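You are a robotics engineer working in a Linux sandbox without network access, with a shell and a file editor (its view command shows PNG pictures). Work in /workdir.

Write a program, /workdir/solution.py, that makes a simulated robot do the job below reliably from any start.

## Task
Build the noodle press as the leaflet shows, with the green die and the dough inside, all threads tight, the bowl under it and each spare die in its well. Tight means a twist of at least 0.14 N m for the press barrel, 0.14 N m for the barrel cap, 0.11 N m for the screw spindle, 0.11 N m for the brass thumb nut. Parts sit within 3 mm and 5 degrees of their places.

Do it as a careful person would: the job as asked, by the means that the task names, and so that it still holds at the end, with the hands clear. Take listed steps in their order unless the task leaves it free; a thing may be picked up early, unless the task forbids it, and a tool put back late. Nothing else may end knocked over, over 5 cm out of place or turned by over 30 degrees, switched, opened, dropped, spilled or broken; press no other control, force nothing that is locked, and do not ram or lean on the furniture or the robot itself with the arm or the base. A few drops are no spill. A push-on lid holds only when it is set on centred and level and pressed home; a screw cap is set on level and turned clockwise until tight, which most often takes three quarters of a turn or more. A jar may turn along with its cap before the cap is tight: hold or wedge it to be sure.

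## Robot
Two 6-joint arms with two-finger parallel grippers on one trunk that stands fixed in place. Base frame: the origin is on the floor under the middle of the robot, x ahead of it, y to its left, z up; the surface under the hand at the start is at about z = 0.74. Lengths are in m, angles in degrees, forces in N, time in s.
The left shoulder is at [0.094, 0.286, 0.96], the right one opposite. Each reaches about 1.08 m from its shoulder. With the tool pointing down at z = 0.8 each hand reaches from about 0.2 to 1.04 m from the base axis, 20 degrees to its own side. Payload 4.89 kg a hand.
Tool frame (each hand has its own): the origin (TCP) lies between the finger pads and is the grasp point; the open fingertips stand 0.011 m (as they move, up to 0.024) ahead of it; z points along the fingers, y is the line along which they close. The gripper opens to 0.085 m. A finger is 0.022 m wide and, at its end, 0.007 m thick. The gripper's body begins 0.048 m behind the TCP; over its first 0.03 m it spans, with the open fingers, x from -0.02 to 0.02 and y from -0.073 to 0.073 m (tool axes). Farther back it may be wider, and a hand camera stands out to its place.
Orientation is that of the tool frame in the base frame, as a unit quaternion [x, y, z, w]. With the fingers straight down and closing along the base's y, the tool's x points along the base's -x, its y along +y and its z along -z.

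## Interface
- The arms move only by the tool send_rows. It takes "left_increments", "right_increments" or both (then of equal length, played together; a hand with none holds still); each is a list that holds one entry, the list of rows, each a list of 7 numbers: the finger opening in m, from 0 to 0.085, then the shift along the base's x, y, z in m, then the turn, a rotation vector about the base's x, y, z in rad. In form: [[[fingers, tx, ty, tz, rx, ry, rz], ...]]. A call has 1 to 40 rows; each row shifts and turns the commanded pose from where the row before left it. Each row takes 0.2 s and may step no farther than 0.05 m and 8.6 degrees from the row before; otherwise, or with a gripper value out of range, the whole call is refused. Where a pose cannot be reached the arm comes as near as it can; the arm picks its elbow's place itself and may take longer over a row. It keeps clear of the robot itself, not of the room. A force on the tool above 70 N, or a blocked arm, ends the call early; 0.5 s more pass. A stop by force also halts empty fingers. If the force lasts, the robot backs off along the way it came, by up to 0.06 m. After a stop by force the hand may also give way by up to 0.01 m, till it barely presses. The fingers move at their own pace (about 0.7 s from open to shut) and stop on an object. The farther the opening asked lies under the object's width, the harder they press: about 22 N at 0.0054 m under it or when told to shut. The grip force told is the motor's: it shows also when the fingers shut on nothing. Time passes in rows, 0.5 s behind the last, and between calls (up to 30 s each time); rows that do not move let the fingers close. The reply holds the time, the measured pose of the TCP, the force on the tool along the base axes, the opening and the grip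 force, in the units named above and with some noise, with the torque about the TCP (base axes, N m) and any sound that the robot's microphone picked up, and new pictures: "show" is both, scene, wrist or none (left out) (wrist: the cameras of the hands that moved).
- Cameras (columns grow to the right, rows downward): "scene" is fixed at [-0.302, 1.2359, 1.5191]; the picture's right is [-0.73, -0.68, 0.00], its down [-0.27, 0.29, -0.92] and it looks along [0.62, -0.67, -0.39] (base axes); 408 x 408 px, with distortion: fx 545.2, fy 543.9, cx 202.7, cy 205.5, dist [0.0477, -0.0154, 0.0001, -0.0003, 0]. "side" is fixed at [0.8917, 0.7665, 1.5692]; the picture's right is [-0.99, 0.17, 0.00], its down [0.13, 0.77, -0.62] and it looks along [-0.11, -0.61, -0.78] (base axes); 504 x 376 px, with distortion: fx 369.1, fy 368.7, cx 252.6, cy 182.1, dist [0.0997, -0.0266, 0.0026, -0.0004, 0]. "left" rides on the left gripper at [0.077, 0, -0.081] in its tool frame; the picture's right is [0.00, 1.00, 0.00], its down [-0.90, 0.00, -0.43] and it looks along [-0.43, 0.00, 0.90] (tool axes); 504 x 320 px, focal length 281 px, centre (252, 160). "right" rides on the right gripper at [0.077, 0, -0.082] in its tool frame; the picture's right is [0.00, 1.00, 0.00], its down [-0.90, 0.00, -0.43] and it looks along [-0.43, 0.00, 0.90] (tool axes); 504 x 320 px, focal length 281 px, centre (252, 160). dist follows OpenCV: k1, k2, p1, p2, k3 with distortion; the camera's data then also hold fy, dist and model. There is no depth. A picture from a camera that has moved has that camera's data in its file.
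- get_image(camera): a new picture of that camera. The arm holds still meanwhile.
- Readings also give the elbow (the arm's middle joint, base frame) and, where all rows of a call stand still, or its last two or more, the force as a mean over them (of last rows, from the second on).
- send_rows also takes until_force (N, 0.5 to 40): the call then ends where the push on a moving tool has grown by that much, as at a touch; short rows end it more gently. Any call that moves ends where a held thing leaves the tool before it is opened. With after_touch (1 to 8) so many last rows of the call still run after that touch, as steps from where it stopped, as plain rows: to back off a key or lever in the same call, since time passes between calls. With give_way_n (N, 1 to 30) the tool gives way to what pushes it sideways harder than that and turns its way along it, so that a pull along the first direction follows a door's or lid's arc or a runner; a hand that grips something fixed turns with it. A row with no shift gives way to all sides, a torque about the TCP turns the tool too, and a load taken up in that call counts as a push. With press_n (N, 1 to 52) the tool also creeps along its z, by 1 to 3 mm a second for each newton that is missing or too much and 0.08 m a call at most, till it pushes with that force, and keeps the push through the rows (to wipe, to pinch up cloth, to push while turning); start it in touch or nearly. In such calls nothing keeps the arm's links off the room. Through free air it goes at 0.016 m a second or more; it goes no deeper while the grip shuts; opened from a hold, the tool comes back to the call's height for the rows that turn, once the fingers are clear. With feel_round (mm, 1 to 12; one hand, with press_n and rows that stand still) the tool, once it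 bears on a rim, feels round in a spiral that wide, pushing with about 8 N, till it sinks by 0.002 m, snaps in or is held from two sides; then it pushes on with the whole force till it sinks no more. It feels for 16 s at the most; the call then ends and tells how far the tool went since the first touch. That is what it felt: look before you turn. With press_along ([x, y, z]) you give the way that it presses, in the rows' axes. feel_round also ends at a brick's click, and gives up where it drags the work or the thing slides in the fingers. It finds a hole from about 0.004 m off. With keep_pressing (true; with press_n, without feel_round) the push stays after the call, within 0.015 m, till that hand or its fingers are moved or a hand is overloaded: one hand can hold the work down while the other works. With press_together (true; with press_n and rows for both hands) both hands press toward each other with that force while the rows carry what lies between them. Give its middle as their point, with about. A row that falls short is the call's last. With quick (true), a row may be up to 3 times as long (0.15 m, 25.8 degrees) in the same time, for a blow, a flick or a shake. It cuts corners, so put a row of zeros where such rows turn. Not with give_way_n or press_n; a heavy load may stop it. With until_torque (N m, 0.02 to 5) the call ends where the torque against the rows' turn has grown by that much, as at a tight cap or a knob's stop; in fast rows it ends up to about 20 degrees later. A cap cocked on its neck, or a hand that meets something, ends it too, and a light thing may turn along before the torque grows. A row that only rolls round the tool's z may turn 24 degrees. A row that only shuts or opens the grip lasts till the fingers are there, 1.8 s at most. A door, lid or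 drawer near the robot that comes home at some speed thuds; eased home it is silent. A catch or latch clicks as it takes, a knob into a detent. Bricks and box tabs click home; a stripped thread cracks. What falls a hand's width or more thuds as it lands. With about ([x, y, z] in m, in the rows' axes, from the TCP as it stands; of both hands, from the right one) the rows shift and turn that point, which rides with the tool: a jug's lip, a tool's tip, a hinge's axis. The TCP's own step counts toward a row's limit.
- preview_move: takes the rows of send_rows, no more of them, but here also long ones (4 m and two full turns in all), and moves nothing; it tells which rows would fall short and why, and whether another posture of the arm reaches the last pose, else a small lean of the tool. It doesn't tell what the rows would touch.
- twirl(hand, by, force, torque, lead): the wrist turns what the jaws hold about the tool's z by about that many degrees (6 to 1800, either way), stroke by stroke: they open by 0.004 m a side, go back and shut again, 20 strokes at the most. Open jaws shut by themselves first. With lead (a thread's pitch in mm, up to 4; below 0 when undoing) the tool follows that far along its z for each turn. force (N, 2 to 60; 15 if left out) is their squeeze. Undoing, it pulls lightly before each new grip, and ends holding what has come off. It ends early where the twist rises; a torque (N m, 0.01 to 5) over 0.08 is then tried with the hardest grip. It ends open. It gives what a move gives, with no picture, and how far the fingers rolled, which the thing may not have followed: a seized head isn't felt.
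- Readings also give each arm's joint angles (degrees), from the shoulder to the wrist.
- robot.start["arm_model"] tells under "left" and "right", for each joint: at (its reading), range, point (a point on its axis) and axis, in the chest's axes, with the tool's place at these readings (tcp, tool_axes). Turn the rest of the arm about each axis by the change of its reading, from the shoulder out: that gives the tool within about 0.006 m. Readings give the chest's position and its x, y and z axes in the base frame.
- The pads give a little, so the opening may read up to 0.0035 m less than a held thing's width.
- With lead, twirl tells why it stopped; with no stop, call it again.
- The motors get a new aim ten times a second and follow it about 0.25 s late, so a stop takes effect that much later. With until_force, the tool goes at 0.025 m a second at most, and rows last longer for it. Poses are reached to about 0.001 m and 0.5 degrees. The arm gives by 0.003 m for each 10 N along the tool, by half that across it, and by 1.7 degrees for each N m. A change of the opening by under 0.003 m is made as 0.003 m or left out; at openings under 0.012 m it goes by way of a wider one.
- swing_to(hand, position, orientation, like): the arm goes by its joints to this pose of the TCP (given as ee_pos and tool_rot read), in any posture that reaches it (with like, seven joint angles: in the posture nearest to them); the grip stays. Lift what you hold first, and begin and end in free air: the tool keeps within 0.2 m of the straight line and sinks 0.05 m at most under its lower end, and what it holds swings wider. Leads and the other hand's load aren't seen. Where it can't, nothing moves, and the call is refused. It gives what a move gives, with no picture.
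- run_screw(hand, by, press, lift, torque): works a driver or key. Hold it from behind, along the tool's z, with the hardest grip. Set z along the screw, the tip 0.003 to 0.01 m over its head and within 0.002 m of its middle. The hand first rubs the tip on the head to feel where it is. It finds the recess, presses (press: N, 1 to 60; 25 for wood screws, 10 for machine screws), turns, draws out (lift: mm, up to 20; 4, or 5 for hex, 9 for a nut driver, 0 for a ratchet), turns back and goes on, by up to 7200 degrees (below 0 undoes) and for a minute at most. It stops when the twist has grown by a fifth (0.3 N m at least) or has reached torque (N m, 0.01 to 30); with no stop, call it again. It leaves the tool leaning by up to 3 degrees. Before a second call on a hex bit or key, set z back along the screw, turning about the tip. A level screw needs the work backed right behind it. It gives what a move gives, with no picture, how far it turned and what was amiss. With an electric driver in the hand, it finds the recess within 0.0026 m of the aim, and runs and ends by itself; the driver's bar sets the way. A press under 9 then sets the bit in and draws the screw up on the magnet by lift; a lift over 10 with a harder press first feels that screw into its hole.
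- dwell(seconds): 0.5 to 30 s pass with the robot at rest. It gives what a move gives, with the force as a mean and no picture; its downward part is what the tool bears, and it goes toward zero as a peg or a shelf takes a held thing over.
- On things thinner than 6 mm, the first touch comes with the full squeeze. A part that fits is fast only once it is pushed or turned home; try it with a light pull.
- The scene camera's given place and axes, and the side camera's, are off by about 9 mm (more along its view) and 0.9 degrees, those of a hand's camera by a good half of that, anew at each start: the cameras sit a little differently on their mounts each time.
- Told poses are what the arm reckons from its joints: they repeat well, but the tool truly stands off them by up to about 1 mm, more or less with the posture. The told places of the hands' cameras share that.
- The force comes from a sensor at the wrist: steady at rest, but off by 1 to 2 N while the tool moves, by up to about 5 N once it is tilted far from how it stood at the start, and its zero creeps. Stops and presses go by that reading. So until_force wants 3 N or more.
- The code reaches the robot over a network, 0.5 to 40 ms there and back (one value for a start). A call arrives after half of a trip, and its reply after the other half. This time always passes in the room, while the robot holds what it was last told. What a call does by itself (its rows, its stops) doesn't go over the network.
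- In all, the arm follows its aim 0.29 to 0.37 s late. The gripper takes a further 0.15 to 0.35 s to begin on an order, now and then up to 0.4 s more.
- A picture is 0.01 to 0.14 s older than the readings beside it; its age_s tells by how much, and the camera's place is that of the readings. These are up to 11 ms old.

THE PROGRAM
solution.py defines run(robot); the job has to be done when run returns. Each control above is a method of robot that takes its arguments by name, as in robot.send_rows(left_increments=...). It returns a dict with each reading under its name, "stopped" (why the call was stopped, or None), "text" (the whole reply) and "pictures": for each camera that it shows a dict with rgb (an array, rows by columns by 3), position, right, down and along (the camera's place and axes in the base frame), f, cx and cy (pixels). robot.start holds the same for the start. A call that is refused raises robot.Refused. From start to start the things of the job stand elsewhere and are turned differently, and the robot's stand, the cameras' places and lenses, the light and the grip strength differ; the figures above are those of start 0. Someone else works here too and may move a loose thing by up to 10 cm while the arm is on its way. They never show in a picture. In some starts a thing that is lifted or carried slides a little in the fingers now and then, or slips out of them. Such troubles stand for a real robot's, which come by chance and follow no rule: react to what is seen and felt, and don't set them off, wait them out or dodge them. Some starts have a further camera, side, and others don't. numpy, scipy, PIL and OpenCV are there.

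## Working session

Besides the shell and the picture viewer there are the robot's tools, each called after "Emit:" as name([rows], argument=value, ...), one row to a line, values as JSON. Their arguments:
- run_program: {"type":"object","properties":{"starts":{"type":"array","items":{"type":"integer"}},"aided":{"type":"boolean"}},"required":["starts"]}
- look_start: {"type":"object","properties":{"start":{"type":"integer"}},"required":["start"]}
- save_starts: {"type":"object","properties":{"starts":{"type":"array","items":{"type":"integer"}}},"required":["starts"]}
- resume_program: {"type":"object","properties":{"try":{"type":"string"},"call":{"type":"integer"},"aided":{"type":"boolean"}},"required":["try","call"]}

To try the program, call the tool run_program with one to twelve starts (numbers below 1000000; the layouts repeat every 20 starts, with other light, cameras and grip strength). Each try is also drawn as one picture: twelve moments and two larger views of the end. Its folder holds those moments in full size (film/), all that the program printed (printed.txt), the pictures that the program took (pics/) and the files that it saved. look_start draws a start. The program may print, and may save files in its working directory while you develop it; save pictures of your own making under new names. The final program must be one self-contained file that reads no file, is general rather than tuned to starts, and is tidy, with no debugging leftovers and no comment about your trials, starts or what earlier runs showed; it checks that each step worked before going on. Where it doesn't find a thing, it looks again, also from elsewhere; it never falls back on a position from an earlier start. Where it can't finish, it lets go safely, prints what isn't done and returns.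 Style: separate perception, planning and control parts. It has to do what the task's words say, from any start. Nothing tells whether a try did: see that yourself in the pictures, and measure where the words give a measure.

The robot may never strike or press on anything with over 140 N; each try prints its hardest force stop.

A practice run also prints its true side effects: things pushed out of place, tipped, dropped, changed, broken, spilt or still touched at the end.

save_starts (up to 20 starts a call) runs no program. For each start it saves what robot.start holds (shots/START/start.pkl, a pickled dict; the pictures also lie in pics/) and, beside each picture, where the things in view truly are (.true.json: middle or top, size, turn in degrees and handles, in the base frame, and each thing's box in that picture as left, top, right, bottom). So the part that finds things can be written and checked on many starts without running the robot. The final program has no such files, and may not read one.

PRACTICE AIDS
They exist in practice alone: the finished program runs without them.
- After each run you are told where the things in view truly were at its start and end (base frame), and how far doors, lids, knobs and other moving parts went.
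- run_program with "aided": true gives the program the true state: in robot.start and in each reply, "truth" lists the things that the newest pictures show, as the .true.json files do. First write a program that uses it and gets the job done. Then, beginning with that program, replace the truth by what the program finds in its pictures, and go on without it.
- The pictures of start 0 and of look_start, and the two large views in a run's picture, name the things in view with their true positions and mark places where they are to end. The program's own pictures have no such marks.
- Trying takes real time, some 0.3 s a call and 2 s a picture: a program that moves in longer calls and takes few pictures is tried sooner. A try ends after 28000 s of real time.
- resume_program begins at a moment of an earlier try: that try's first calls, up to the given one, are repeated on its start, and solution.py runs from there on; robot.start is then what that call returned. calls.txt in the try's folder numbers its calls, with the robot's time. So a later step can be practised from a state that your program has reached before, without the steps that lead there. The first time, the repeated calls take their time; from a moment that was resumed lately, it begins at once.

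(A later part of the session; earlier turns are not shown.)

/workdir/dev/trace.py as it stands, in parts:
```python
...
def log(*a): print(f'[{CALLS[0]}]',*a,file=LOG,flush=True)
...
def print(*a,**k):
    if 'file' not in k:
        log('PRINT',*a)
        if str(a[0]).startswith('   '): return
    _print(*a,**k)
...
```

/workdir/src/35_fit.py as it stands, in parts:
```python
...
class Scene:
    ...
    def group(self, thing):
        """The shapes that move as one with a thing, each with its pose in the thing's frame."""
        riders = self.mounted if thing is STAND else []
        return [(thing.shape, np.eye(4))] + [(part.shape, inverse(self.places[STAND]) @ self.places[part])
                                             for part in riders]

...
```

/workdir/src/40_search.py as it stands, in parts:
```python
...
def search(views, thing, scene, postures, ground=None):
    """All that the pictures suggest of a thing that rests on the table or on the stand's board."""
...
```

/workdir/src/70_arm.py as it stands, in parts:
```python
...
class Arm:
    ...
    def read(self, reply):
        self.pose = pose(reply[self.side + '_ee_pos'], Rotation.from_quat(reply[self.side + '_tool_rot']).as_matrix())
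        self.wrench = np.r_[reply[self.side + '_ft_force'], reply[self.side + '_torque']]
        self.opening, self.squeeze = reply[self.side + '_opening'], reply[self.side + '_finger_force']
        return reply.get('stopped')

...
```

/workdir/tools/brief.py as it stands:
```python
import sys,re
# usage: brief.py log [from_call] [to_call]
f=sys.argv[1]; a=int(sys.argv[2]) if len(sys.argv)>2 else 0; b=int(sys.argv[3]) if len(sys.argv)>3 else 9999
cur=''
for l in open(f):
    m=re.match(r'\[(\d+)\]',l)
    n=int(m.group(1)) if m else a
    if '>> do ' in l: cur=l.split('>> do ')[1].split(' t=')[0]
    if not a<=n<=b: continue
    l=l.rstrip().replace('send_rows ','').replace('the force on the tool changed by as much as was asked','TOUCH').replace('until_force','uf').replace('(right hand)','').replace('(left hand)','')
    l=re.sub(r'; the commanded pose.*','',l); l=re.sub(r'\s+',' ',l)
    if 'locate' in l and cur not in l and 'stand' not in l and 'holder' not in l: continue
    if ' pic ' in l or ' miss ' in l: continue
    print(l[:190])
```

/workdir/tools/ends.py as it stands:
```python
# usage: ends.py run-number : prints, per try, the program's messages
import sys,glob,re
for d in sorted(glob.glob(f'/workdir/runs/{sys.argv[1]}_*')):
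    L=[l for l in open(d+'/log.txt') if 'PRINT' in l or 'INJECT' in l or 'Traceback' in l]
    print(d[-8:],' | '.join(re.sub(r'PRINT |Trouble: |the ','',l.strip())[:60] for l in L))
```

Emit:
run_program(starts=[188,189,190,191,192,193], aided=true)

```text
start 188: the program ran to its end; ended at 1752 s after 562 calls; force stops 0; side effects: none; picture: runs/036_start188/film.png
truly, at the start (base frame, m): noodle press stand middle [0.78, 0.002, 0.79], turned -91.0 degrees; enamel bowl middle [0.604, 0.391, 0.762], turned -108.0 degrees; green noodle die middle [0.786, -0.441, 0.746], turned -177.0 degrees; white noodle die middle [0.752, -0.209, 0.746], turned 161.0 degrees; orange noodle die middle [0.618, -0.075, 0.746], turned 26.0 degrees; blue noodle die middle [0.86, -0.365, 0.746], turned 158.0 degrees; rice dough middle [0.762, 0.4, 0.761], turned 101.0 degrees; brass piston middle [0.995, 0.196, 0.754], turned 173.0 degrees; red hand wheel middle [0.604, -0.451, 0.746], turned 137.0 degrees; press barrel middle [0.539, 0.035, 0.767], turned -112.0 degrees; barrel cap middle [0.665, 0.211, 0.754], turned -54.0 degrees; screw spindle middle [0.515, -0.102, 0.752], turned -74.0 degrees; brass thumb nut middle [0.828, -0.276, 0.749], turned 74.0 degrees; spindle holder middle [0.635, -0.24, 0.755], turned -90.0 degrees; green saucer middle [0.77, 0.3, 0.743], turned -90.0 degrees
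truly, at the end (base frame, m): noodle press stand middle [0.78, 0.002, 0.79], turned -92.0 degrees; enamel bowl middle [0.781, 0.037, 0.782], turned -74.0 degrees; green noodle die middle [0.78, 0.038, 0.843], turned 129.0 degrees; white noodle die middle [0.717, -0.095, 0.762], turned 161.0 degrees; orange noodle die middle [0.777, -0.097, 0.762], turned 87.0 degrees; blue noodle die middle [0.837, -0.097, 0.762], turned 152.0 degrees; rice dough middle [0.78, 0.037, 0.87], turned 95.0 degrees; brass piston middle [0.781, 0.037, 0.905], turned 165.0 degrees; red hand wheel middle [0.781, 0.037, 0.994], turned -105.0 degrees; press barrel middle [0.781, 0.037, 0.875], turned -106.0 degrees; barrel cap middle [0.781, 0.037, 0.923], turned -24.0 degrees; screw spindle middle [0.781, 0.037, 0.967], turned 72.0 degrees; brass thumb nut middle [0.781, 0.037, 1.009], turned 176.0 degrees
Trouble: the orange die left the fingers
Trouble: the blue die left the fingers
Trouble: the fingers missed the blue die
Trouble: the bowl left the fingers
Trouble: the green die left the fingers
Trouble: the dough left the fingers
Trouble: the cap left the fingers
Trouble: the thumb nut left the fingers
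The noodle press is built.
calls 562 s 1644

start 189: the program ran to its end; ended at 2977 s after 1190 calls; force stops 0; side effects: np spindle on the floor; picture: runs/036_start189/film.png
truly, at the start (base frame, m): noodle press stand middle [0.787, -0.122, 0.79], turned -91.0 degrees; enamel bowl middle [0.67, 0.22, 0.762], turned -90.0 degrees; green noodle die middle [0.702, -0.336, 0.746], turned -109.0 degrees; white noodle die middle [0.624, -0.315, 0.746], turned -101.0 degrees; orange noodle die middle [0.854, -0.35, 0.746], turned 85.0 degrees; blue noodle die middle [0.574, 0.032, 0.746], turned 90.0 degrees; rice dough middle [0.641, 0.037, 0.761], turned 17.0 degrees; brass piston middle [0.552, 0.304, 0.754], turned -173.0 degrees; red hand wheel middle [0.625, -0.457, 0.746], turned 55.0 degrees; press barrel middle [0.958, 0.085, 0.767], turned 145.0 degrees; barrel cap middle [0.552, 0.185, 0.754], turned 105.0 degrees; screw spindle middle [0.575, -0.112, 0.752], turned -28.0 degrees; brass thumb nut middle [0.648, -0.072, 0.749], turned 79.0 degrees; green saucer middle [0.77, 0.3, 0.743], turned -90.0 degrees; spindle holder middle [0.635, -0.24, 0.755], turned -90.0 degrees
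truly, at the end (base frame, m): noodle press stand middle [0.786, -0.122, 0.79], turned -92.0 degrees; enamel bowl middle [0.787, -0.087, 0.782], turned -137.0 degrees; green noodle die middle [0.787, -0.087, 0.843], turned -168.0 degrees; white noodle die middle [0.722, -0.218, 0.762], turned -103.0 degrees; orange noodle die middle [0.782, -0.221, 0.762], turned 143.0 degrees; blue noodle die middle [0.841, -0.222, 0.762], turned 44.0 degrees; rice dough middle [0.787, -0.087, 0.87], turned 27.0 degrees; brass piston middle [0.788, -0.088, 0.905], turned -175.0 degrees; red hand wheel middle [0.625, -0.458, 0.746], turned 54.0 degrees; press barrel middle [0.787, -0.087, 0.875], turned 117.0 degrees; barrel cap middle [0.787, -0.087, 0.923], turned -167.0 degrees; screw spindle middle [0.11, -0.302, 0.013], turned -83.0 degrees; brass thumb nut middle [0.648, -0.072, 0.749], turned 79.0 degrees
Trouble: the white die left the fingers
Trouble: the white die left the fingers
Trouble: the green die left the fingers
Trouble: the left arm has no clear way
Trouble: the dough left the fingers
Trouble: the dough slid in the fingers
Trouble: the cap left the fingers
Trouble: the spindle left the fingers
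Trouble: the spindle is nowhere to be seen
Trouble: the spindle is nowhere to be seen
Trouble: the spindle is nowhere to be seen
Trouble: the spindle is nowhere to be seen
Trouble: the spindle is nowhere to be seen
Trouble: the spindle is nowhere to be seen
Trouble: the spindle is nowhere to be seen
Trouble: the spindle is nowhere to be seen
Trouble: the spindle is nowhere to be seen
Trouble: the spindle is nowhere to be seen
Trouble: the spindle is nowhere to be seen
Giving up: the trouble persists
Not done: spindle, wheel, thumb nut
calls 1190 s 2497

start 190: the program ran to its end; ended at 1665 s after 537 calls; force stops 0; side effects: np nut was dropped, not set down; np piston was dropped, not set down; np head was dropped, not set down; np bowl was dropped, not set down; np barrel was dropped, not set down; picture: runs/036_start190/film.png
truly, at the start (base frame, m): noodle press stand middle [0.694, 0.009, 0.79], turned -98.0 degrees; enamel bowl middle [0.448, 0.287, 0.762], turned 17.0 degrees; green noodle die middle [0.336, -0.277, 0.746], turned -178.0 degrees; white noodle die middle [0.538, -0.059, 0.746], turned -110.0 degrees; orange noodle die middle [0.678, -0.322, 0.746], turned 68.0 degrees; blue noodle die middle [0.405, -0.068, 0.746], turned 162.0 degrees; rice dough middle [0.64, 0.426, 0.761], turned -7.0 degrees; brass piston middle [0.508, 0.132, 0.754], turned 145.0 degrees; red hand wheel middle [0.531, -0.412, 0.746], turned 104.0 degrees; press barrel middle [0.613, 0.25, 0.767], turned 17.0 degrees; barrel cap middle [0.728, 0.215, 0.754], turned -61.0 degrees; screw spindle middle [0.532, 0.004, 0.752], turned 157.0 degrees; brass thumb nut middle [0.409, 0.071, 0.749], turned -80.0 degrees; spindle holder middle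 [0.535, -0.19, 0.755], turned -90.0 degrees; green saucer middle [0.67, 0.35, 0.743], turned -90.0 degrees
truly, at the end (base frame, m): noodle press stand middle [0.694, 0.01, 0.79], turned -98.0 degrees; enamel bowl middle [0.7, 0.044, 0.782], turned -115.0 degrees; green noodle die middle [0.699, 0.045, 0.843], turned -171.0 degrees; white noodle die middle [0.62, -0.079, 0.762], turned -164.0 degrees; orange noodle die middle [0.68, -0.087, 0.762], turned 135.0 degrees; blue noodle die middle [0.739, -0.096, 0.762], turned 109.0 degrees; rice dough middle [0.699, 0.045, 0.87], turned -4.0 degrees; brass piston middle [0.699, 0.044, 0.905], turned 172.0 degrees; red hand wheel middle [0.699, 0.044, 0.994], turned -143.0 degrees; press barrel middle [0.699, 0.044, 0.875], turned -96.0 degrees; barrel cap middle [0.699, 0.044, 0.923], turned 45.0 degrees; screw spindle middle [0.699, 0.044, 0.967], turned -55.0 degrees; brass thumb nut middle [0.699, 0.044, 1.009], turned -128.0 degrees
Trouble: the bowl left the fingers
Trouble: the green die left the fingers
Trouble: the barrel left the fingers
Trouble: the piston left the fingers
Trouble: the cap left the fingers
Trouble: the wheel left the fingers
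Trouble: the thumb nut left the fingers
Trouble: the thumb nut slid in the fingers
Trouble: the thumb nut slid in the fingers
The noodle press is built.
calls 537 s 1724

start 191: the program ran to its end; ended at 3059 s after 1143 calls; force stops 0; side effects: np wheel on the floor; np spindle was dropped, not set down; np barrel was dropped, not set down; np bowl was dropped, not set down; np head was dropped, not set down; np wheel was dropped, not set down; picture: runs/036_start191/film.png
truly, at the start (base frame, m): noodle press stand middle [0.695, -0.109, 0.79], turned -85.0 degrees; enamel bowl middle [0.473, 0.265, 0.762], turned 155.0 degrees; green noodle die middle [0.478, -0.471, 0.746], turned 135.0 degrees; white noodle die middle [0.464, -0.218, 0.746], turned -58.0 degrees; orange noodle die middle [0.773, -0.296, 0.746], turned -108.0 degrees; blue noodle die middle [0.672, -0.336, 0.746], turned 110.0 degrees; rice dough middle [0.597, 0.249, 0.761], turned -99.0 degrees; brass piston middle [0.544, -0.014, 0.754], turned 66.0 degrees; red hand wheel middle [0.622, -0.477, 0.746], turned -163.0 degrees; press barrel middle [0.846, 0.167, 0.767], turned 100.0 degrees; barrel cap middle [0.484, 0.084, 0.754], turned 72.0 degrees; screw spindle middle [0.546, -0.167, 0.752], turned -46.0 degrees; brass thumb nut middle [0.433, -0.075, 0.749], turned -84.0 degrees; spindle holder middle [0.535, -0.34, 0.755], turned -90.0 degrees; green saucer middle [0.67, 0.2, 0.743], turned -90.0 degrees; leaflet middle [0.953, -0.308, 0.873], turned -89.0 degrees
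truly, at the end (base frame, m): noodle press stand middle [0.695, -0.109, 0.79], turned -86.0 degrees; enamel bowl middle [0.693, -0.075, 0.782], turned 138.0 degrees; green noodle die middle [0.693, -0.075, 0.843], turned 143.0 degrees; white noodle die middle [0.643, -0.212, 0.762], turned -59.0 degrees; orange noodle die middle [0.702, -0.207, 0.762], turned 139.0 degrees; blue noodle die middle [0.763, -0.203, 0.762], turned 114.0 degrees; rice dough middle [0.694, -0.075, 0.87], turned -97.0 degrees; brass piston middle [0.693, -0.075, 0.905], turned 73.0 degrees; red hand wheel middle [1.063, -3.333, 0.046], turned -84.0 degrees; press barrel middle [0.693, -0.074, 0.875], turned -90.0 degrees; barrel cap middle [0.693, -0.074, 0.923], turned -13.0 degrees; screw spindle middle [0.693, -0.074, 0.967], turned 79.0 degrees; brass thumb nut middle [0.433, -0.075, 0.749], turned -84.0 degrees; spindle holder middle [0.536, -0.339, 0.755], turned -90.0 degrees
Trouble: the orange die left the fingers
Trouble: the white die left the fingers
Trouble: the bowl left the fingers
Trouble: the barrel left the fingers
Trouble: the cap left the fingers
Trouble: the cap slid in the fingers
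Trouble: the cap slid in the fingers
Trouble: the cap left the fingers
Trouble: the spindle left the fingers
Trouble: the wheel left the fingers
Trouble: the wheel left the fingers
Trouble: the wheel left the fingers
Trouble: the wheel is nowhere to be seen
Trouble: the wheel is nowhere to be seen
Trouble: the right arm has no clear way
Trouble: the wheel is nowhere to be seen
Trouble: the wheel is nowhere to be seen
Trouble: the wheel is nowhere to be seen
Trouble: the wheel is nowhere to be seen
Trouble: the wheel is nowhere to be seen
Trouble: the wheel is nowhere to be seen
Giving up: the trouble persists
Not done: wheel, thumb nut
calls 1143 s 2803

start 192: the program ran to its end; ended at 1603 s after 535 calls; force stops 0; side effects: np nut was dropped, not set down; np spindle was dropped, not set down; np bowl was dropped, not set down; picture: runs/036_start192/film.png
truly, at the start (base frame, m): noodle press stand middle [0.719, -0.091, 0.79], turned -86.0 degrees; enamel bowl middle [0.469, -0.015, 0.762], turned -14.0 degrees; green noodle die middle [0.473, -0.126, 0.746], turned -25.0 degrees; white noodle die middle [0.793, -0.47, 0.746], turned -147.0 degrees; orange noodle die middle [0.766, -0.279, 0.746], turned 135.0 degrees; blue noodle die middle [0.559, -0.392, 0.746], turned 155.0 degrees; rice dough middle [0.615, 0.325, 0.761], turned -109.0 degrees; brass piston middle [0.606, 0.135, 0.754], turned -3.0 degrees; red hand wheel middle [0.429, -0.389, 0.746], turned 134.0 degrees; press barrel middle [0.894, 0.123, 0.767], turned -129.0 degrees; barrel cap middle [0.491, 0.166, 0.754], turned -28.0 degrees; screw spindle middle [0.414, -0.243, 0.752], turned -161.0 degrees; brass thumb nut middle [0.698, 0.114, 0.749], turned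 45.0 degrees; green saucer middle [0.72, 0.25, 0.743], turned -90.0 degrees; spindle holder middle [0.585, -0.29, 0.755], turned -90.0 degrees
truly, at the end (base frame, m): noodle press stand middle [0.719, -0.091, 0.79], turned -86.0 degrees; enamel bowl middle [0.718, -0.056, 0.782], turned -81.0 degrees; green noodle die middle [0.717, -0.056, 0.843], turned 22.0 degrees; white noodle die middle [0.667, -0.193, 0.762], turned -112.0 degrees; orange noodle die middle [0.726, -0.189, 0.762], turned -160.0 degrees; blue noodle die middle [0.786, -0.185, 0.762], turned 154.0 degrees; rice dough middle [0.717, -0.056, 0.87], turned -103.0 degrees; brass piston middle [0.717, -0.056, 0.905], turned 5.0 degrees; red hand wheel middle [0.717, -0.056, 0.994], turned -144.0 degrees; press barrel middle [0.717, -0.056, 0.875], turned 129.0 degrees; barrel cap middle [0.717, -0.056, 0.923], turned 53.0 degrees; screw spindle middle [0.717, -0.056, 0.967], turned 32.0 degrees; brass thumb nut middle [0.717, -0.056, 1.009], turned 102.0 degrees
Trouble: the orange die left the fingers
Trouble: the blue die left the fingers
Trouble: the white die left the fingers
Trouble: the bowl left the fingers
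Trouble: the green die left the fingers
Trouble: the green die left the fingers
Trouble: the spindle left the fingers
Trouble: the thumb nut left the fingers
Trouble: the thumb nut left the fingers
The noodle press is built.
calls 535 s 1607

start 193: the program ran to its end; ended at 1678 s after 547 calls; force stops 0; side effects: np bowl was dropped, not set down; np piston was dropped, not set down; np head was dropped, not set down; np nut was dropped, not set down; picture: runs/036_start193/film.png
truly, at the start (base frame, m): noodle press stand middle [0.701, -0.045, 0.79], turned -88.0 degrees; enamel bowl middle [0.401, 0.165, 0.762], turned -25.0 degrees; green noodle die middle [0.829, -0.311, 0.746], turned -166.0 degrees; white noodle die middle [0.818, -0.241, 0.746], turned 65.0 degrees; orange noodle die middle [0.853, 0.001, 0.746], turned 168.0 degrees; blue noodle die middle [0.421, -0.12, 0.746], turned 135.0 degrees; rice dough middle [0.914, 0.202, 0.761], turned 99.0 degrees; brass piston middle [0.821, 0.138, 0.754], turned -107.0 degrees; red hand wheel middle [0.583, -0.484, 0.746], turned -32.0 degrees; press barrel middle [0.94, 0.086, 0.767], turned 161.0 degrees; barrel cap middle [0.547, -0.038, 0.754], turned 26.0 degrees; screw spindle middle [0.523, -0.143, 0.752], turned 80.0 degrees; brass thumb nut middle [0.735, -0.342, 0.749], turned -49.0 degrees; spindle holder middle [0.585, -0.29, 0.755], turned -90.0 degrees; leaflet middle [0.98, -0.3, 0.873], turned -89.0 degrees; green saucer middle [0.72, 0.25, 0.743], turned -90.0 degrees
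truly, at the end (base frame, m): noodle press stand middle [0.701, -0.044, 0.79], turned -88.0 degrees; enamel bowl middle [0.7, -0.009, 0.782], turned -19.0 degrees; green noodle die middle [0.7, -0.009, 0.843], turned -168.0 degrees; white noodle die middle [0.644, -0.144, 0.762], turned 57.0 degrees; orange noodle die middle [0.704, -0.141, 0.762], turned -145.0 degrees; blue noodle die middle [0.763, -0.14, 0.762], turned 91.0 degrees; rice dough middle [0.7, -0.009, 0.87], turned 119.0 degrees; brass piston middle [0.7, -0.009, 0.905], turned -108.0 degrees; red hand wheel middle [0.7, -0.009, 0.994], turned 89.0 degrees; press barrel middle [0.7, -0.009, 0.875], turned 92.0 degrees; barrel cap middle [0.7, -0.009, 0.923], turned 145.0 degrees; screw spindle middle [0.7, -0.009, 0.967], turned 90.0 degrees; brass thumb nut middle [0.7, -0.009, 1.009], turned 93.0 degrees
Trouble: the white die left the fingers
Trouble: the bowl left the fingers
Trouble: the green die left the fingers
Trouble: the dough left the fingers
Trouble: the piston left the fingers
Trouble: the cap left the fingers
Trouble: the thumb nut left the fingers
The noodle press is built.
calls 547 s 1651
```

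```bash
cd /workdir; python3 tools/ends.py 036 | sed 's/left fingers/L/g; s/\[[0-9]*\] [a-z]* is nowhere to be seen | //g'; cat > tools/slips.py <<'EOF'
import sys,glob,re
for d in sorted(glob.glob('/workdir/runs/*/log.txt')):
    n=int(d.split('/')[-2][:3])
    if n<23 or n in(32,33,34,36) or (len(sys.argv)>1 and n<int(sys.argv[1])): continue
    L=open(d).read().split('\n'); take=None
    for i,l in enumerate(L):
        if '>> take' in l: take=i; name=l.split('take ')[1].split(' t=')[0].strip()
        if 'PRINT' in l and 'left the fingers' in l:
            rows=[x for x in L[take:i] if 'send_rows' in x]; P=lambda x:[float(v) for v in re.search(r'\} \d+ \[(.*?)\]',x).group(1).split()]
            g=min((P(x) for x in rows[:4]),key=lambda p:p[2]); e=P(rows[-1])
            print(d.split('/')[-2],name,'lift %.0f'%(e[2]-g[2]),'away %.0f'%(((e[0]-g[0])**2+(e[1]-g[1])**2)**.5),end='; ')
EOF
python3 tools/slips.py
```

```text
start188 [68] INJECT orange die 15cm z15 | [68] orange die L | [104] INJECT blue die 15cm z15 | [104] blue die L | [121] fingers missed blue die | [175] INJECT bowl 10cm z18 | [175] bowl L | [219] INJECT green die 0cm z15 | [219] green die L | [297] INJECT dough 6cm z26 | [298] dough L | [373] INJECT cap 16cm z23 | [373] cap L | [505] INJECT thumb nut 11cm z16 | [505] thumb nut L | [562] The noodle press is built.
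start189 [102] INJECT white die 4cm z15 | [102] white die L | [120] white die L | [181] INJECT green die 7cm z15 | [181] green die L | [242] left arm has no clear way | [283] INJECT dough 5cm z26 | [284] dough L | [313] dough slid in fingers | [394] INJECT cap 1cm z23 | [394] cap L | [435] INJECT spindle 9cm z28 | [435] spindle L | [1189] Giving up: trouble persists | [1190] Not done: spindle, wheel, thumb nut
start190 [117] INJECT bowl 16cm z18 | [117] bowl L | [162] INJECT green die 5cm z15 | [162] green die L | [223] INJECT barrel 1cm z22 | [223] barrel L | [287] INJECT piston 7cm z25 | [287] piston L | [326] INJECT cap 5cm z23 | [326] cap L | [407] INJECT wheel 14cm z20 | [407] wheel L | [457] INJECT thumb nut 12cm z33 | [457] thumb nut L | [478] thumb nut slid in fingers | [498] thumb nut slid in fingers | [537] The noodle press is built.
start191 [68] INJECT orange die 7cm z15 | [68] orange die L | [122] INJECT white die 7cm z15 | [122] white die L | [160] INJECT bowl 10cm z18 | [160] bowl L | [235] INJECT barrel 5cm z22 | [235] barrel L | [319] INJECT cap 5cm z23 | [319] cap L | [340] cap slid in fingers | [361] cap slid in fingers | [377] cap L | [419] INJECT spindle 8cm z29 | [419] spindle L | [481] INJECT wheel 0cm z32 | [481] wheel L | [498] wheel L | [516] wheel L | [716] right arm has no clear way | [1142] Giving up: trouble persists | [1143] Not done: wheel, thumb nut
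start192 [68] INJECT orange die 0cm z15 | [68] orange die L | [105] INJECT blue die 16cm z15 | [105] blue die L | [143] INJECT white die 5cm z15 | [143] white die L | [178] INJECT bowl 1cm z18 | [178] bowl L | [221] INJECT green die 7cm z15 | [221] green die L | [239] green die L | [384] INJECT spindle 11cm z20 | [384] spindle L | [474] thumb nut L | [493] INJECT thumb nut 3cm z33 | [493] thumb nut L | [535] The noodle press is built.
start193 [100] INJECT white die 3cm z15 | [100] white die L | [137] INJECT bowl 6cm z18 | [137] bowl L | [180] INJECT green die 3cm z15 | [180] green die L | [261] INJECT dough 11cm z26 | [262] dough L | [327] INJECT piston 13cm z25 | [327] piston L | [380] INJECT cap 3cm z23 | [380] cap L | [509] INJECT thumb nut 11cm z33 | [509] thumb nut L | [547] The noodle press is built.
023_start130 thumb nut lift 96 away 0; 023_start132 dough lift 193 away 394; 023_start133 bowl lift 21 away 0; 023_start135 wheel lift 255 away 251; 023_start137 dough lift 206 away 35; 028_start144 white die lift 125 away 229; 028_start144 cap lift 202 away 1; 028_start144 spindle lift 19 away 0; 028_start149 blue die lift 110 away 1; 028_start149 wheel lift 298 away 24; 028_start149 wheel lift 185 away 0; 030_start157 bowl lift 124 away 4; 030_start157 piston lift 18 away 0; 030_start157 cap lift 208 away 355; 030_start158 spindle lift 213 away 3; 030_start159 cap lift 136 away 273; 030_start160 white die lift 126 away 181; 030_start160 barrel lift 78 away 95; 030_start161 thumb nut lift 298 away 422; 031_start157 white die lift 103 away 178; 031_start157 dough lift 117 away 0; 031_start160 orange die lift 104 away 0; 031_start160 blue die lift 125 away 7; 031_start161 barrel lift 28 away 1; 031_start162 wheel lift 66 away 10; 035_start183 wheel lift 298 away 83; 035_start183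 wheel lift 298 away 249; 
```

```bash
cd /workdir && python3 tools/brief.py runs/035_start183/log.txt 308 330 | cut -c1-230; echo; python3 tools/brief.py runs/036_start191/log.txt 476 520 | cut -c1-200 | grep -v "locate stand"
```

```text
[308] right {} 24 [ 387.6 -466.2 86.7] F [0.6 1. 1.2] open 44.0 0.0
[309] locate wheel sup 0.66 seen 0.96 moved [ 0.3 -0.1 0. ] 0.1° err[-0.7 0.1 0.4] tilt 0/0
[309] >> take wheel t=930
[310] right {} 6 [ 388.8 -465.9 55.7] F [ 0.1 0. -0.5] open 44.0 0.0
[311] right {'uf': 5.0} 10 [ 388. -465.5 24.9] F [ 1. 0.2 -0.2] open 44.0 0.0
[312] right {} 5 [ 387.9 -465.4 24.9] F [0.7 0.4 0.3] open 32.7 26.5
[314] right {'uf': 7.0} 7 [ 388.2 -465.6 45.1] F [ 0.8 -0.4 -2. ] open 32.7 26.9
[314] >> hover_over t=937
[315] right {} 39 [ 435. -396.9 323.2] F [-0.3 0.9 -0.8] open 0.0 19.8 stopped in row 17 : the held thing left the tool
[315] PRINT Trouble: the wheel left the fingers
[315] >> recover t=941
[316] right {} 5 [ 435. -396.7 323.1] F [-0.2 0.5 -0.6] open 43.5 0.3
[316] >> do wheel t=943
[316] >> find wheel t=943
[317] right {} 9 [ 417.3 -484.2 253.5] F [-0.2 0.4 -0.4] open 43.5 0.2
[318] search wheel score 0.63 [ 417.7 -424.5 740.1] err[-0.3 -0.5 0.1] tilt 0/0
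[319] right {} 8 [ 418.3 -424.2 85.6] F [-0.2 1. -0.1] open 43.5 0.1
[320] locate wheel sup 0.66 seen 0.97 moved [0.3 0.3 0. ] 0.2° err[ 0. -0.1 0.1] tilt 0/0
[320] >> take wheel t=948
[321] right {} 6 [ 417.5 -424.3 55.8] F [0.4 0.9 0.2] open 43.5 0.2
[322] right {'uf': 5.0} 10 [ 417.6 -423.8 25.6] F [ 0.2 0.4 -0.4] open 43.5 0.0
[323] right {} 5 [ 417.9 -423.7 25.7] F [-0.1 0.7 -0.1] open 32.7 27.0
[325] right {'uf': 7.0} 7 [ 417.9 -424. 45. ] F [ 0.2 -0.3 -1.6] open 32.7 26.7
[325] >> hover_over t=955
[326] right {} 36 [ 558.6 -218.9 323.4] F [ 0. -0.1 0. ] open 0.0 20.1 stopped in row 25 : the held thing left the tool
[326] PRINT Trouble: the wheel left the fingers
[326] >> recover t=963
[327] right {} 5 [ 558.5 -219. 323.6] F [0.1 0.2 0.2] open 44.0 0.1
[327] >> do wheel t=965
[327] >> find wheel t=965
[328] right {} 21 [ 449.4 -437.6 253.6] F [-0.8 0.1 0.2] open 44.0 0.0
[329] search wheel score 0.70 [ 481.5 -189.4 740. ] err[ 0.5 -0.4 0. ] tilt 0/180
[330] right {} 14 [ 481.5 -189.2 85.7] F [0.3 0.2 0.4] open 44.0 0.1

[476] right {} 5 [ 622.3 -477.5 25. ] F [-0.2 -0.1 0.5] open 32.9 32.1
[478] right {'uf': 7.0} 7 [ 622.5 -477.4 45.1] F [ 0.2 -0.4 -0.7] open 32.9 32.6
[478] >> hover_over t=1247
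[479] right {} 12 [ 622.2 -477.3 323.7] F [ 0.2 0.2 -1.3] open 32.9 31.6
[480] right {} 3 [ 622.8 -478.1 323.5] F [-0.5 0.1 -0.2] open 40.3 0.1 heard: thud
[481] right {} 4 [ 622.8 -478.1 323.5] F [-0.2 0. 0.2] open 0.0 24.5
[481] INJECT wheel 0cm z32
[481] PRINT Trouble: the wheel left the fingers
[481] >> recover t=1252
[482] right {} 5 [ 622.8 -478.1 323.4] F [-0.3 0. 0.3] open 43.7 0.0
[482] >> do wheel t=1253
[482] >> find wheel t=1253
[483] right {} 8 [ 655.1 -488.8 253.8] F [-0.7 0.4 0.7] open 43.7 0.0
[484] search wheel score 0.70 [ 626. -482.8 740. ] err[-0. 0.2 0. ] tilt 0/0
[484] search wheel score 0.00
[485] right {} 7 [ 591.1 -470.6 132.7] F [ 0. -0.2 0.6] open 43.7 0.0
[487] right {} 19 [ 633. -518.9 132.4] F [-0.4 0.4 0.6] open 43.7 0.1
[489] right {} 34 [ 653.4 -459.2 133.7] F [ 0. -0.4 0.1] open 43.7 0.0
[490] examine wheel score 0.74 [ 626.6 -483. 740.1] err[ 0.6 -0. 0.1] tilt 0/0
[491] right {} 19 [ 626.8 -482.9 85.3] F [-0.2 -0.1 0.8] open 43.7 0.0
[492] locate wheel sup 0.78 seen 0.97 moved [-0.2 -0.1 -0. ] 0.1° err[ 0.4 -0.1 0.1] tilt 0/0
[492] >> take wheel t=1292
[493] right {} 5 [ 626.9 -482.7 55.7] F [0.2 0.1 0.7] open 43.7 0.1
[494] right {'uf': 5.0} 10 [ 626.5 -483.4 25.6] F [-0.1 0.1 0.9] open 43.7 0.1
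[495] right {} 5 [ 626.5 -483.4 25.7] F [0.2 0.6 0.8] open 32.9 33.1
[497] right {'uf': 7.0} 7 [ 626.3 -483.4 45.6] F [-0.3 -0.1 -1. ] open 32.9 33.2
[497] >> hover_over t=1299
[498] right {} 37 [ 647.8 -349.1 322.9] F [-0.2 0. 0.5] open 0.0 26.1 stopped in row 20 : the held thing left the tool
[498] PRINT Trouble: the wheel left the fingers
[498] >> recover t=1304
[499] right {} 5 [ 647.9 -348.6 322.9] F [-0.5 -0.5 0.4] open 43.7 0.0
[499] >> do wheel t=1306
[499] >> find wheel t=1306
[500] right {} 13 [ 658.5 -495.2 253.5] F [-0.7 0.9 0.3] open 43.7 0.1
[501] search wheel score 0.67 [ 668.2 -302.5 740. ] err[1.2 0.5 0. ] tilt 0/180
[501] search wheel score 0.00
[502] right {} 13 [ 631.4 -300.7 133.2] F [ 0.3 -0.3 0.8] open 43.7 0.0
[504] right {} 25 [ 685.4 -335.7 133.1] F [-0.3 0.2 0.8] open 43.7 0.1
[506] right {} 40 [ 688.3 -270.3 194. ] F [-0.2 0.1 0.4] open 43.7 0.1
[507] right {} 4 [ 687.6 -270.3 133.2] F [0.1 0.2 0.8] open 43.7 0.1
[508] examine wheel score 0.71 [ 668.4 -303.4 740.1] err[ 1.4 -0.4 0.1] tilt 0/180
[509] right {} 35 [ 669. -303.4 85. ] F [ 0.1 -0.1 0.7] open 43.7 0.0
[510] locate wheel sup 0.81 seen 0.97 moved [-0. 0. 0.] 0.2° err[ 1.4 -0.4 0.1] tilt 0/180
[510] >> take wheel t=1350
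[511] right {} 5 [ 668.4 -303.5 55.7] F [-0.2 -0.1 0.6] open 43.7 0.1
[512] right {'uf': 5.0} 10 [ 668.3 -303.5 25.8] F [0.4 0.1 1. ] open 43.7 0.1
[513] right {} 5 [ 668.3 -303.4 25.9] F [-0.2 0.2 0.7] open 32.9 32.5
[515] right {'uf': 7.0} 7 [ 668.1 -303.1 45.3] F [ 0.2 0. -0.9] open 32.9 33.0
[515] >> hover_over t=1357
[516] right {} 33 [ 677.8 -218.1 324.2] F [-0.2 -0.1 0.6] open 0.0 23.2 stopped in row 20 : the held thing left the tool
[516] PRINT Trouble: the wheel left the fingers
[516] >> recover t=1361
[517] right {} 5 [ 677.6 -217.9 324.3] F [-0.3 0. 0.2] open 43.9 0.0 heard: thud, thud
[517] >> do wheel t=1363
[517] >> find wheel t=1363
[518] right {} 18 [ 702.7 -304.4 253.9] F [-0.3 0.9 0.8] open 43.9 0.0
[519] search wheel score 0.00
[519] search wheel score 0.05 [ 715.6 -141.6 760.2] err[-380.4 2816.4 720.2] tilt 0/90
[520] right {} 14 [ 711.7 -214.4 253.2] F [-0.6 0.9 0.9] open 43.9 0.0
```

```bash
cd /workdir && python3 tools/brief.py runs/036_start189/log.txt 232 246 | cut -c1-170; echo; python3 tools/brief.py runs/036_start191/log.txt 712 718 | cut -c1-170;  echo; grep -h "examine" runs/036*/log.txt | sed 's/\[ *[0-9.-]* *[0-9.-]* *\([0-9.-]*\) *\] err/z\1 err/; s/  */ /g; s/examine //; s/score //' | awk '{printf "%s; ", $0}' | cut -c1-5000
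```

```text
[233] left {'uf': 7.0} 7 [949.6 90.1 54.2] F [-1.7 -1.7 -5. ] open 44.5 38.5
[233] >> put_down t=528
[233] >> hover_over t=528
[234] left {} 33 [744.7 126.1 111.8] F [ 1.5 0.4 -3.3] open 44.5 39.6
[235] left {'uf': 8.0} 2 [748.2 124.5 81.7] F [ 1.9 0.5 -3.7] open 44.5 38.5
[236] left {} 2 [748.2 124.5 81.8] F [ 1.8 0.5 -3.6] open 44.5 38.6
[237] imprint 0 L0 0.73
[238] left {} 2 [748.4 125.6 81. ] F [ 1.4 -0.4 -3.4] open 44.5 38.9
[239] left {} 2 [748.5 125.3 82.2] F [ 2. 0. -3.4] open 44.5 38.9
[240] left {'uf': 3.0} 21 [748.6 123.8 54.6] F [ 1.4 -0.6 -1.8] open 44.5 38.6
[240] >> let_go t=546
[241] left {} 5 [747.7 123.5 53.8] F [1.5 0.1 0.2] open 56.2 0.0
[242] left {} 5 [764.7 134.2 69.7] F [ 1.3 -0.4 -0.1] open 56.2 0.2
[242] PRINT Trouble: the left arm has no clear way
[242] >> recover t=550
[243] left {'uf': 7.0} 7 [769.1 137.9 74.4] F [ 1.2 -0.3 -0.2] open 56.2 0.0
[243] >> do barrel t=552
[244] left {} 21 [731.5 114.4 136.4] F [ 0. -0.3 0.3] open 56.2 0.1
[245] left {} 2 [739.7 118.6 144. ] F [-0.2 0.1 -0.1] open 56.2 0.0
[246] locate barrel sup 0.72 seen 1.00 moved [ 1.2 -0.1 -0. ] 0.0° err[ 0.5 -1.1 -0. ] tilt 0/0
[246] >> take barrel t=558

[712] right {} 22 [694.2 17.7 133. ] F [0.9 0.4 0.3] open 43.9 0.1
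[714] right {} 20 [703. 17.8 132.9] F [0.4 0.6 0.7] open 43.9 0.1
[715] examine wheel score 0.11 [694.4 -13.8 771.1] err[-366.9 3318.7 730.9] tilt 17/90
[715] >> sees_home wheel t=1718
[716] locate stand sup 0.63 seen 0.11 moved [-0.2 0.1 0. ] 0.1° err[ 1.2 -0.5 0. ] tilt 0/0
[716] locate wheel sup 0.00 seen 0.00 moved [0. 0. 0.] 0.0° err[-369.5 3258.4 947.7] tilt 0/90
[716] PRINT Trouble: the right arm has no clear way
[716] >> recover t=2081
[717] right {'uf': 7.0} 6 [702.3 19.1 152.8] F [ 0.4 0.8 -0.3] open 43.9 0.1
[717] >> do wheel t=2093
[717] >> sees_home wheel t=2093
[718] locate stand sup 0.67 seen 0.14 moved [0.1 0.3 0. ] 0.1° err[ 1.3 -0.2 0. ] tilt 0/0
[718] locate wheel sup 0.00 seen 0.00 moved [0. 0. 0.] 0.0° err[-369.4 3258.7 947.7] tilt 0/90

[78] orange die 0.72 z759.9 err[ 1.5 -0. -0.1] tilt 0/0; [114] blue die 0.74 z739.9 err[ 0.7 0.1 -0.1] tilt 0/0; [130] blue die 0.77 z740. err[ 1.2 0.4 -0. ] tilt 0/0; [184] bowl 0.74 z740.1 err[ 0.5 -0.8 0.1] tilt 0/0; [228] green die 0.64 z739.9 err[ 1.7 0.1 -0.1] tilt 0/0; [308] dough 0.73 z739.9 err[ 1.1 -0.5 -0.1] tilt 0/0; [382] cap 0.61 z768. err[ 0.5 -0.7 -0. ] tilt 180/180; [517] thumb nut 0.55 z740. err[ 1.3 0.2 -0. ] tilt 0/0; [112] white die 0.77 z739.9 err[ 0.6 -0.4 -0.1] tilt 0/0; [130] white die 0.77 z740. err[ 0.3 -1.1 -0. ] tilt 0/0; [191] green die 0.60 z761. err[ 0.2 -0.8 -0. ] tilt 90/90; [295] dough 0.81 z740.1 err[ 0.8 -0.5 0.1] tilt 0/0; [403] cap 0.72 z740.1 err[ 0.5 -0.4 0.1] tilt 0/0; [810] spindle 0.00 z784.7 err[917.8 906.4 795.9] tilt 58/82; [1151] spindle 0.03 z836.8 err[904.1 912.5 806. ] tilt 113/82; [1157] spindle 0.07 z735.8 err[920.6 959.1 722.9] tilt 90/82; [126] bowl 0.80 z757.2 err[-0.5 0.5 0.8] tilt 21/21; [171] green die 0.67 z740. err[-1. 0.4 -0. ] tilt 0/0; [198] barrel 0.55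 z772.5 err[-0.5 0.9 0.1] tilt 97/97; [232] barrel 0.51 z739.9 err[-0.4 1. -0.1] tilt 0/0; [297] piston 0.70 z740.1 err[-0.8 0.8 0.1] tilt 0/0; [335] cap 0.71 z740. err[-0.2 0.5 -0. ] tilt 0/0; [416] wheel 0.74 z740. err[-0.7 0.2 0. ] tilt 0/0; [467] thumb nut 0.61 z740.1 err[-0.1 0.4 0.1] tilt 0/0; [78] orange die 0.73 z740. err[ 1.4 0.1 -0. ] tilt 0/180; [132] white die 0.78 z747.1 err[ 1.5 -0. 0.7] tilt 19/159; [169] bowl 0.64 z740.1 err[ 0.8 -0.4 0.1] tilt 0/0; [244] barrel 0.50 z740. err[ 1.5 -0.6 0. ] tilt 0/0; [329] cap 0.68 z740. err[ 0.7 -0.6 0. ] tilt 0/0; [387] cap 0.67 z740. err[ 1.1 -0.4 0. ] tilt 0/0; [434] spindle 0.58 z745.6 err[ 0.1 0.2 -1. ] tilt 82/82; [490] wheel 0.74 z740.1 err[ 0.6 -0. 0.1] tilt 0/0; [508] wheel 0.71 z740.1 err[ 1.4 -0.4 0.1] tilt 0/180; [715] wheel 0.11 z771.1 err[-366.9 3318.7 730.9] tilt 17/90; [78] orange die 0.69 z739.9 err[ 0.4 0.1 -0.1] tilt 0/0; [117] blue die 0.78 z739.9 err[ 0.8 -0.8 -0.1] tilt 0/0; [152] white die 0.79 z739.9 err[ 0.5 -0.2 -0.1] tilt 0/0; [187] bowl 0.73 z740. err[ 0.3 -0.2 0. ] tilt 0/0; [231] green die 0.69 z739.9 err[ 0.6 0.3 -0.1] tilt 0/0; [256] green die 0.68 z740. err[ 0.2 -0.1 -0. ] tilt 0/0; [395] spindle 0.62 z787. err[ 0.8 -0.7 -1.1] tilt 119/120; [483] thumb nut 0.57 z740. err[ 0.2 -1.1 0. ] tilt 0/0; [503] thumb nut 0.58 z740. err[ 0.4 -0.2 0. ] tilt 0/0; [110] white die 0.79 z740. err[-0.2 0.1 -0. ] tilt 0/0; [146] bowl 0.66 z740. err[-0.7 0.5 -0. ] tilt 0/0; [190] green die 0.57 z739.9 err[-0.4 -0.2 -0.1] tilt 0/0; [272] dough 0.77 z757.3 err[0.3 0.8 0.3] tilt 90/90; [337] piston 0.61 z760.1 err[-0.8 -0. 0.1] tilt 0/0; [390] cap 0.66 z768. err[-0.2 -0.3 -0. ] tilt 180/180; [519] thumb nut 0.55 z740. err[-0.1 0.4 0. ] tilt 0/0; 
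```

```bash
cd /workdir && grep -h -B3 "slid in" runs/036*/log.txt runs/035*/log.txt | grep "imprint\|locate stand" | cut -c1-120 | awk '{printf "%s; ", $0}'; python3 tools/brief.py runs/036_start190/log.txt 458 515 | cut -c1-150 | grep -v "locate stand\|>> "
```

```text
[313]    locate stand sup 0.73 seen 0.63 moved [ 0.2 -0.6 -0. ] 0.2° err[ 0.5 -1.5  0. ] tilt 0/0; [313]    imprint 6 L0 0.39; [478]    locate stand sup 0.68 seen 0.26 moved [ 0.6  0.8 -0. ] 0.2° err[-0.6  0.3  0. ] tilt 0/0; [478]    imprint 4 L0 0.13; [498]    locate stand sup 0.69 seen 0.26 moved [-0.2  0.2  0. ] 0.0° err[-0.7  0.5  0. ] tilt 0/0; [498]    imprint 4 L0 0.13; [340]    locate stand sup 0.67 seen 0.30 moved [ 0.2 -0.8  0. ] 0.1° err[ 1.  -0.9  0.1] tilt 0/0; [340]    imprint 11 L0 0.05; [361]    locate stand sup 0.64 seen 0.26 moved [ 0.2 -0.   0. ] 0.1° err[ 1.2 -0.9  0.1] tilt 0/0; [361]    imprint 9 L0 0.09; [276]    locate stand sup 0.69 seen 0.59 moved [0.  0.2 0. ] 0.0° err[-0.4 -0.6  0. ] tilt 0/0; [276]    imprint 3 L0 0.37; [334]    imprint 3 L0 0.43; [409]    locate stand sup 0.64 seen 0.34 moved [-0.1  0.4  0. ] 0.0° err[-0.9 -0.4 -0. ] tilt 0/0; [409]    imprint 5 L0 0.35; [86]    locate stand sup 0.63 seen 0.31 moved [0. 0. 0.] 0.0° err[-0.2 -0.2  0. ] tilt 0/0; [86]    imprint 4 L0 0.27; [279]    locate stand sup 0.68 seen 0.27 moved [-0.2  0.1 -0. ] 0.0° err[2.4 1.1 0.1] tilt 0/0; [279]    imprint 11 L0 0.07; [356]    locate stand sup 0.68 seen 0.35 moved [ 0.5 -0.   0. ] 0.1° err[0.4 1.1 0.2] tilt 0/0; [356]    imprint 5 L0 0.35; [458] left {} 5 [523. 61.1 329. ] F [1.2 0.3 1.1] open 36.7 0.0
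[459] left {} 15 [438.4 54.2 253.7] F [ 1.9 -1.2 1.3] open 36.7 0.1
[460] search thumb nut score 0.60 [524. 60.8 740. ] err[-0. -0.2 -0. ] tilt 0/0
[460] search thumb nut score 0.00
[461] left {} 20 [521.2 62.4 75.6] F [1.3 0.4 0.8] open 36.7 0.1
[463] left {} 35 [524.4 57. 75.6] F [1.3 0.6 0.8] open 36.7 0.0
[465] left {} 40 [527.1 62.9 322.7] F [ 1.6 -0.1 0.2] open 36.7 0.0
[466] left {} 10 [527. 63.1 75.5] F [1. 0.1 0.9] open 36.7 0.0
[467] examine thumb nut score 0.61 [523.9 61.4 740.1] err[-0.1 0.4 0.1] tilt 0/0
[468] left {} 36 [524. 61.5 91. ] F [ 0.5 -0.1 1.6] open 36.7 0.0
[469] locate thumb nut sup 0.73 seen 1.00 moved [-0.2 -0.1 -0. ] 0.0° err[-0.3 0.3 0.1] tilt 0/0
[470] left {} 5 [523.3 60.7 60.8] F [1.5 0. 1.2] open 36.7 0.0
[471] left {'uf': 5.0} 10 [523.7 61.6 31.3] F [0.3 0.2 1. ] open 36.7 0.1
[472] left {} 5 [523.6 61.6 31.3] F [ 0.6 -0.1 1.1] open 25.2 22.8
[474] left {'uf': 7.0} 7 [523.6 61.8 51.4] F [1.3 0.2 0.4] open 25.2 22.7
[475] left {} 27 [697.9 44.4 324.5] F [ 1.3 0.8 -0.3] open 25.2 22.8
[476] left {'uf': 8.0} 2 [697.8 44.5 309.8] F [2.1 0.2 0.6] open 25.2 23.0
[477] left {} 2 [697.8 44.5 309.8] F [2. 0.1 0.7] open 25.2 22.7
[478] imprint 4 L0 0.13
[478] PRINT Trouble: the thumb nut slid in the fingers
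[479] left {'uf': 7.0} 7 [697.9 44.4 329.1] F [ 1.4 0.5 -0.3] open 25.2 22.8
[480] left {} 21 [559.5 239.6 92.8] F [1.7 0.7 0.2] open 25.2 23.0
[481] left {'uf': 8.0} 2 [560.4 239.7 56.4] F [1.6 0.3 0.6] open 25.2 22.6
[482] left {} 2 [560.5 239.7 56.4] F [1.5 0.4 0.5] open 25.2 22.4
[483] imprint 5 L0 0.12
[484] left {} 2 [560.5 239.7 56.3] F [1.3 0.8 0.4] open 25.2 22.7
[485] left {'uf': 3.0} 26 [560. 240.2 34.5] F [0.7 0.3 1.4] open 25.2 22.5 stopped in row 18 : TOUCH
[486] left {} 5 [560. 240.2 34.5] F [0.5 0.1 1.3] open 36.7 0.0
[487] left {} 7 [559.7 239.9 94.2] F [ 1.5 0. -0.1] open 36.7 0.1
[488] left {} 19 [559.9 239.9 91.5] F [1.6 1. 1.3] open 36.4 0.1
[489] locate thumb nut sup 0.76 seen 1.00 moved [-0.4 1. -0. ] 0.0° err[-0.3 0.3 -0. ] tilt 0/0
[490] left {} 6 [559.1 241.6 60.7] F [1.4 0.2 1.3] open 36.4 0.1
[491] left {'uf': 5.0} 10 [560.1 240.9 31.6] F [1.6 0.9 1.5] open 36.4 0.0
[492] left {} 5 [560.1 240.9 31.6] F [1.2 0.8 1.2] open 25.2 22.9
[494] left {'uf': 7.0} 7 [560. 240.8 51.2] F [1.3 0.7 0.6] open 25.2 23.3
[495] left {} 29 [698.6 45. 324.5] F [1.5 0.8 0.8] open 25.2 23.2
[496] left {'uf': 8.0} 2 [698.3 46.1 309.9] F [2.1 0.5 0.8] open 25.2 23.0
[497] left {} 2 [698.3 46.1 309.9] F [2.1 0.5 0.9] open 25.2 22.7
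[498] imprint 4 L0 0.13
[498] PRINT Trouble: the thumb nut slid in the fingers
[499] left {'uf': 7.0} 7 [698.4 46.1 329.5] F [ 1.8 -0.4 0.1] open 25.2 23.0
[500] left {} 21 [560.4 239.8 93.6] F [1.4 1. 0.7] open 25.2 22.6
[501] left {'uf': 8.0} 2 [559.9 240.5 56.7] F [1.5 0.4 0. ] open 25.2 23.0
[502] left {} 2 [559.9 240.5 56.7] F [1.6 0.6 0.1] open 25.2 22.9
[503] imprint 4 L0 0.14
[504] left {} 2 [559.9 240.5 56.7] F [1.6 0.5 0.1] open 25.2 22.6
[505] left {'uf': 3.0} 26 [560.1 240.7 34.1] F [0.9 0.8 1. ] open 25.2 22.5 stopped in row 19 : TOUCH
[506] left {} 5 [560.1 240.7 34.1] F [1. 0.8 0.6] open 36.7 0.1
[507] left {} 7 [560.2 240.6 94. ] F [1.4 0. 1. ] open 36.7 0.0
[508] left {} 23 [559.9 240.5 91.2] F [1.6 0.7 0.4] open 36.4 0.0
[509] locate thumb nut sup 0.79 seen 1.00 moved [-0.5 0.8 -0. ] 0.0° err[-0.4 1.1 -0. ] tilt 0/0
[510] left {} 6 [559.8 241.1 60.8] F [0.9 0.9 0.9] open 36.4 0.1
[511] left {'uf': 5.0} 10 [559.7 241.2 30.9] F [1.6 0.3 1. ] open 36.4 0.1
[512] left {} 5 [559.7 241.2 30.9] F [1.5 0.2 1.3] open 25.2 23.0
[514] left {'uf': 7.0} 7 [559.9 241.3 51.2] F [0.9 1.3 0.2] open 25.2 22.8
[515] left {} 29 [697.8 45.4 323.9] F [1.9 0.5 0.6] open 25.2 23.2
```

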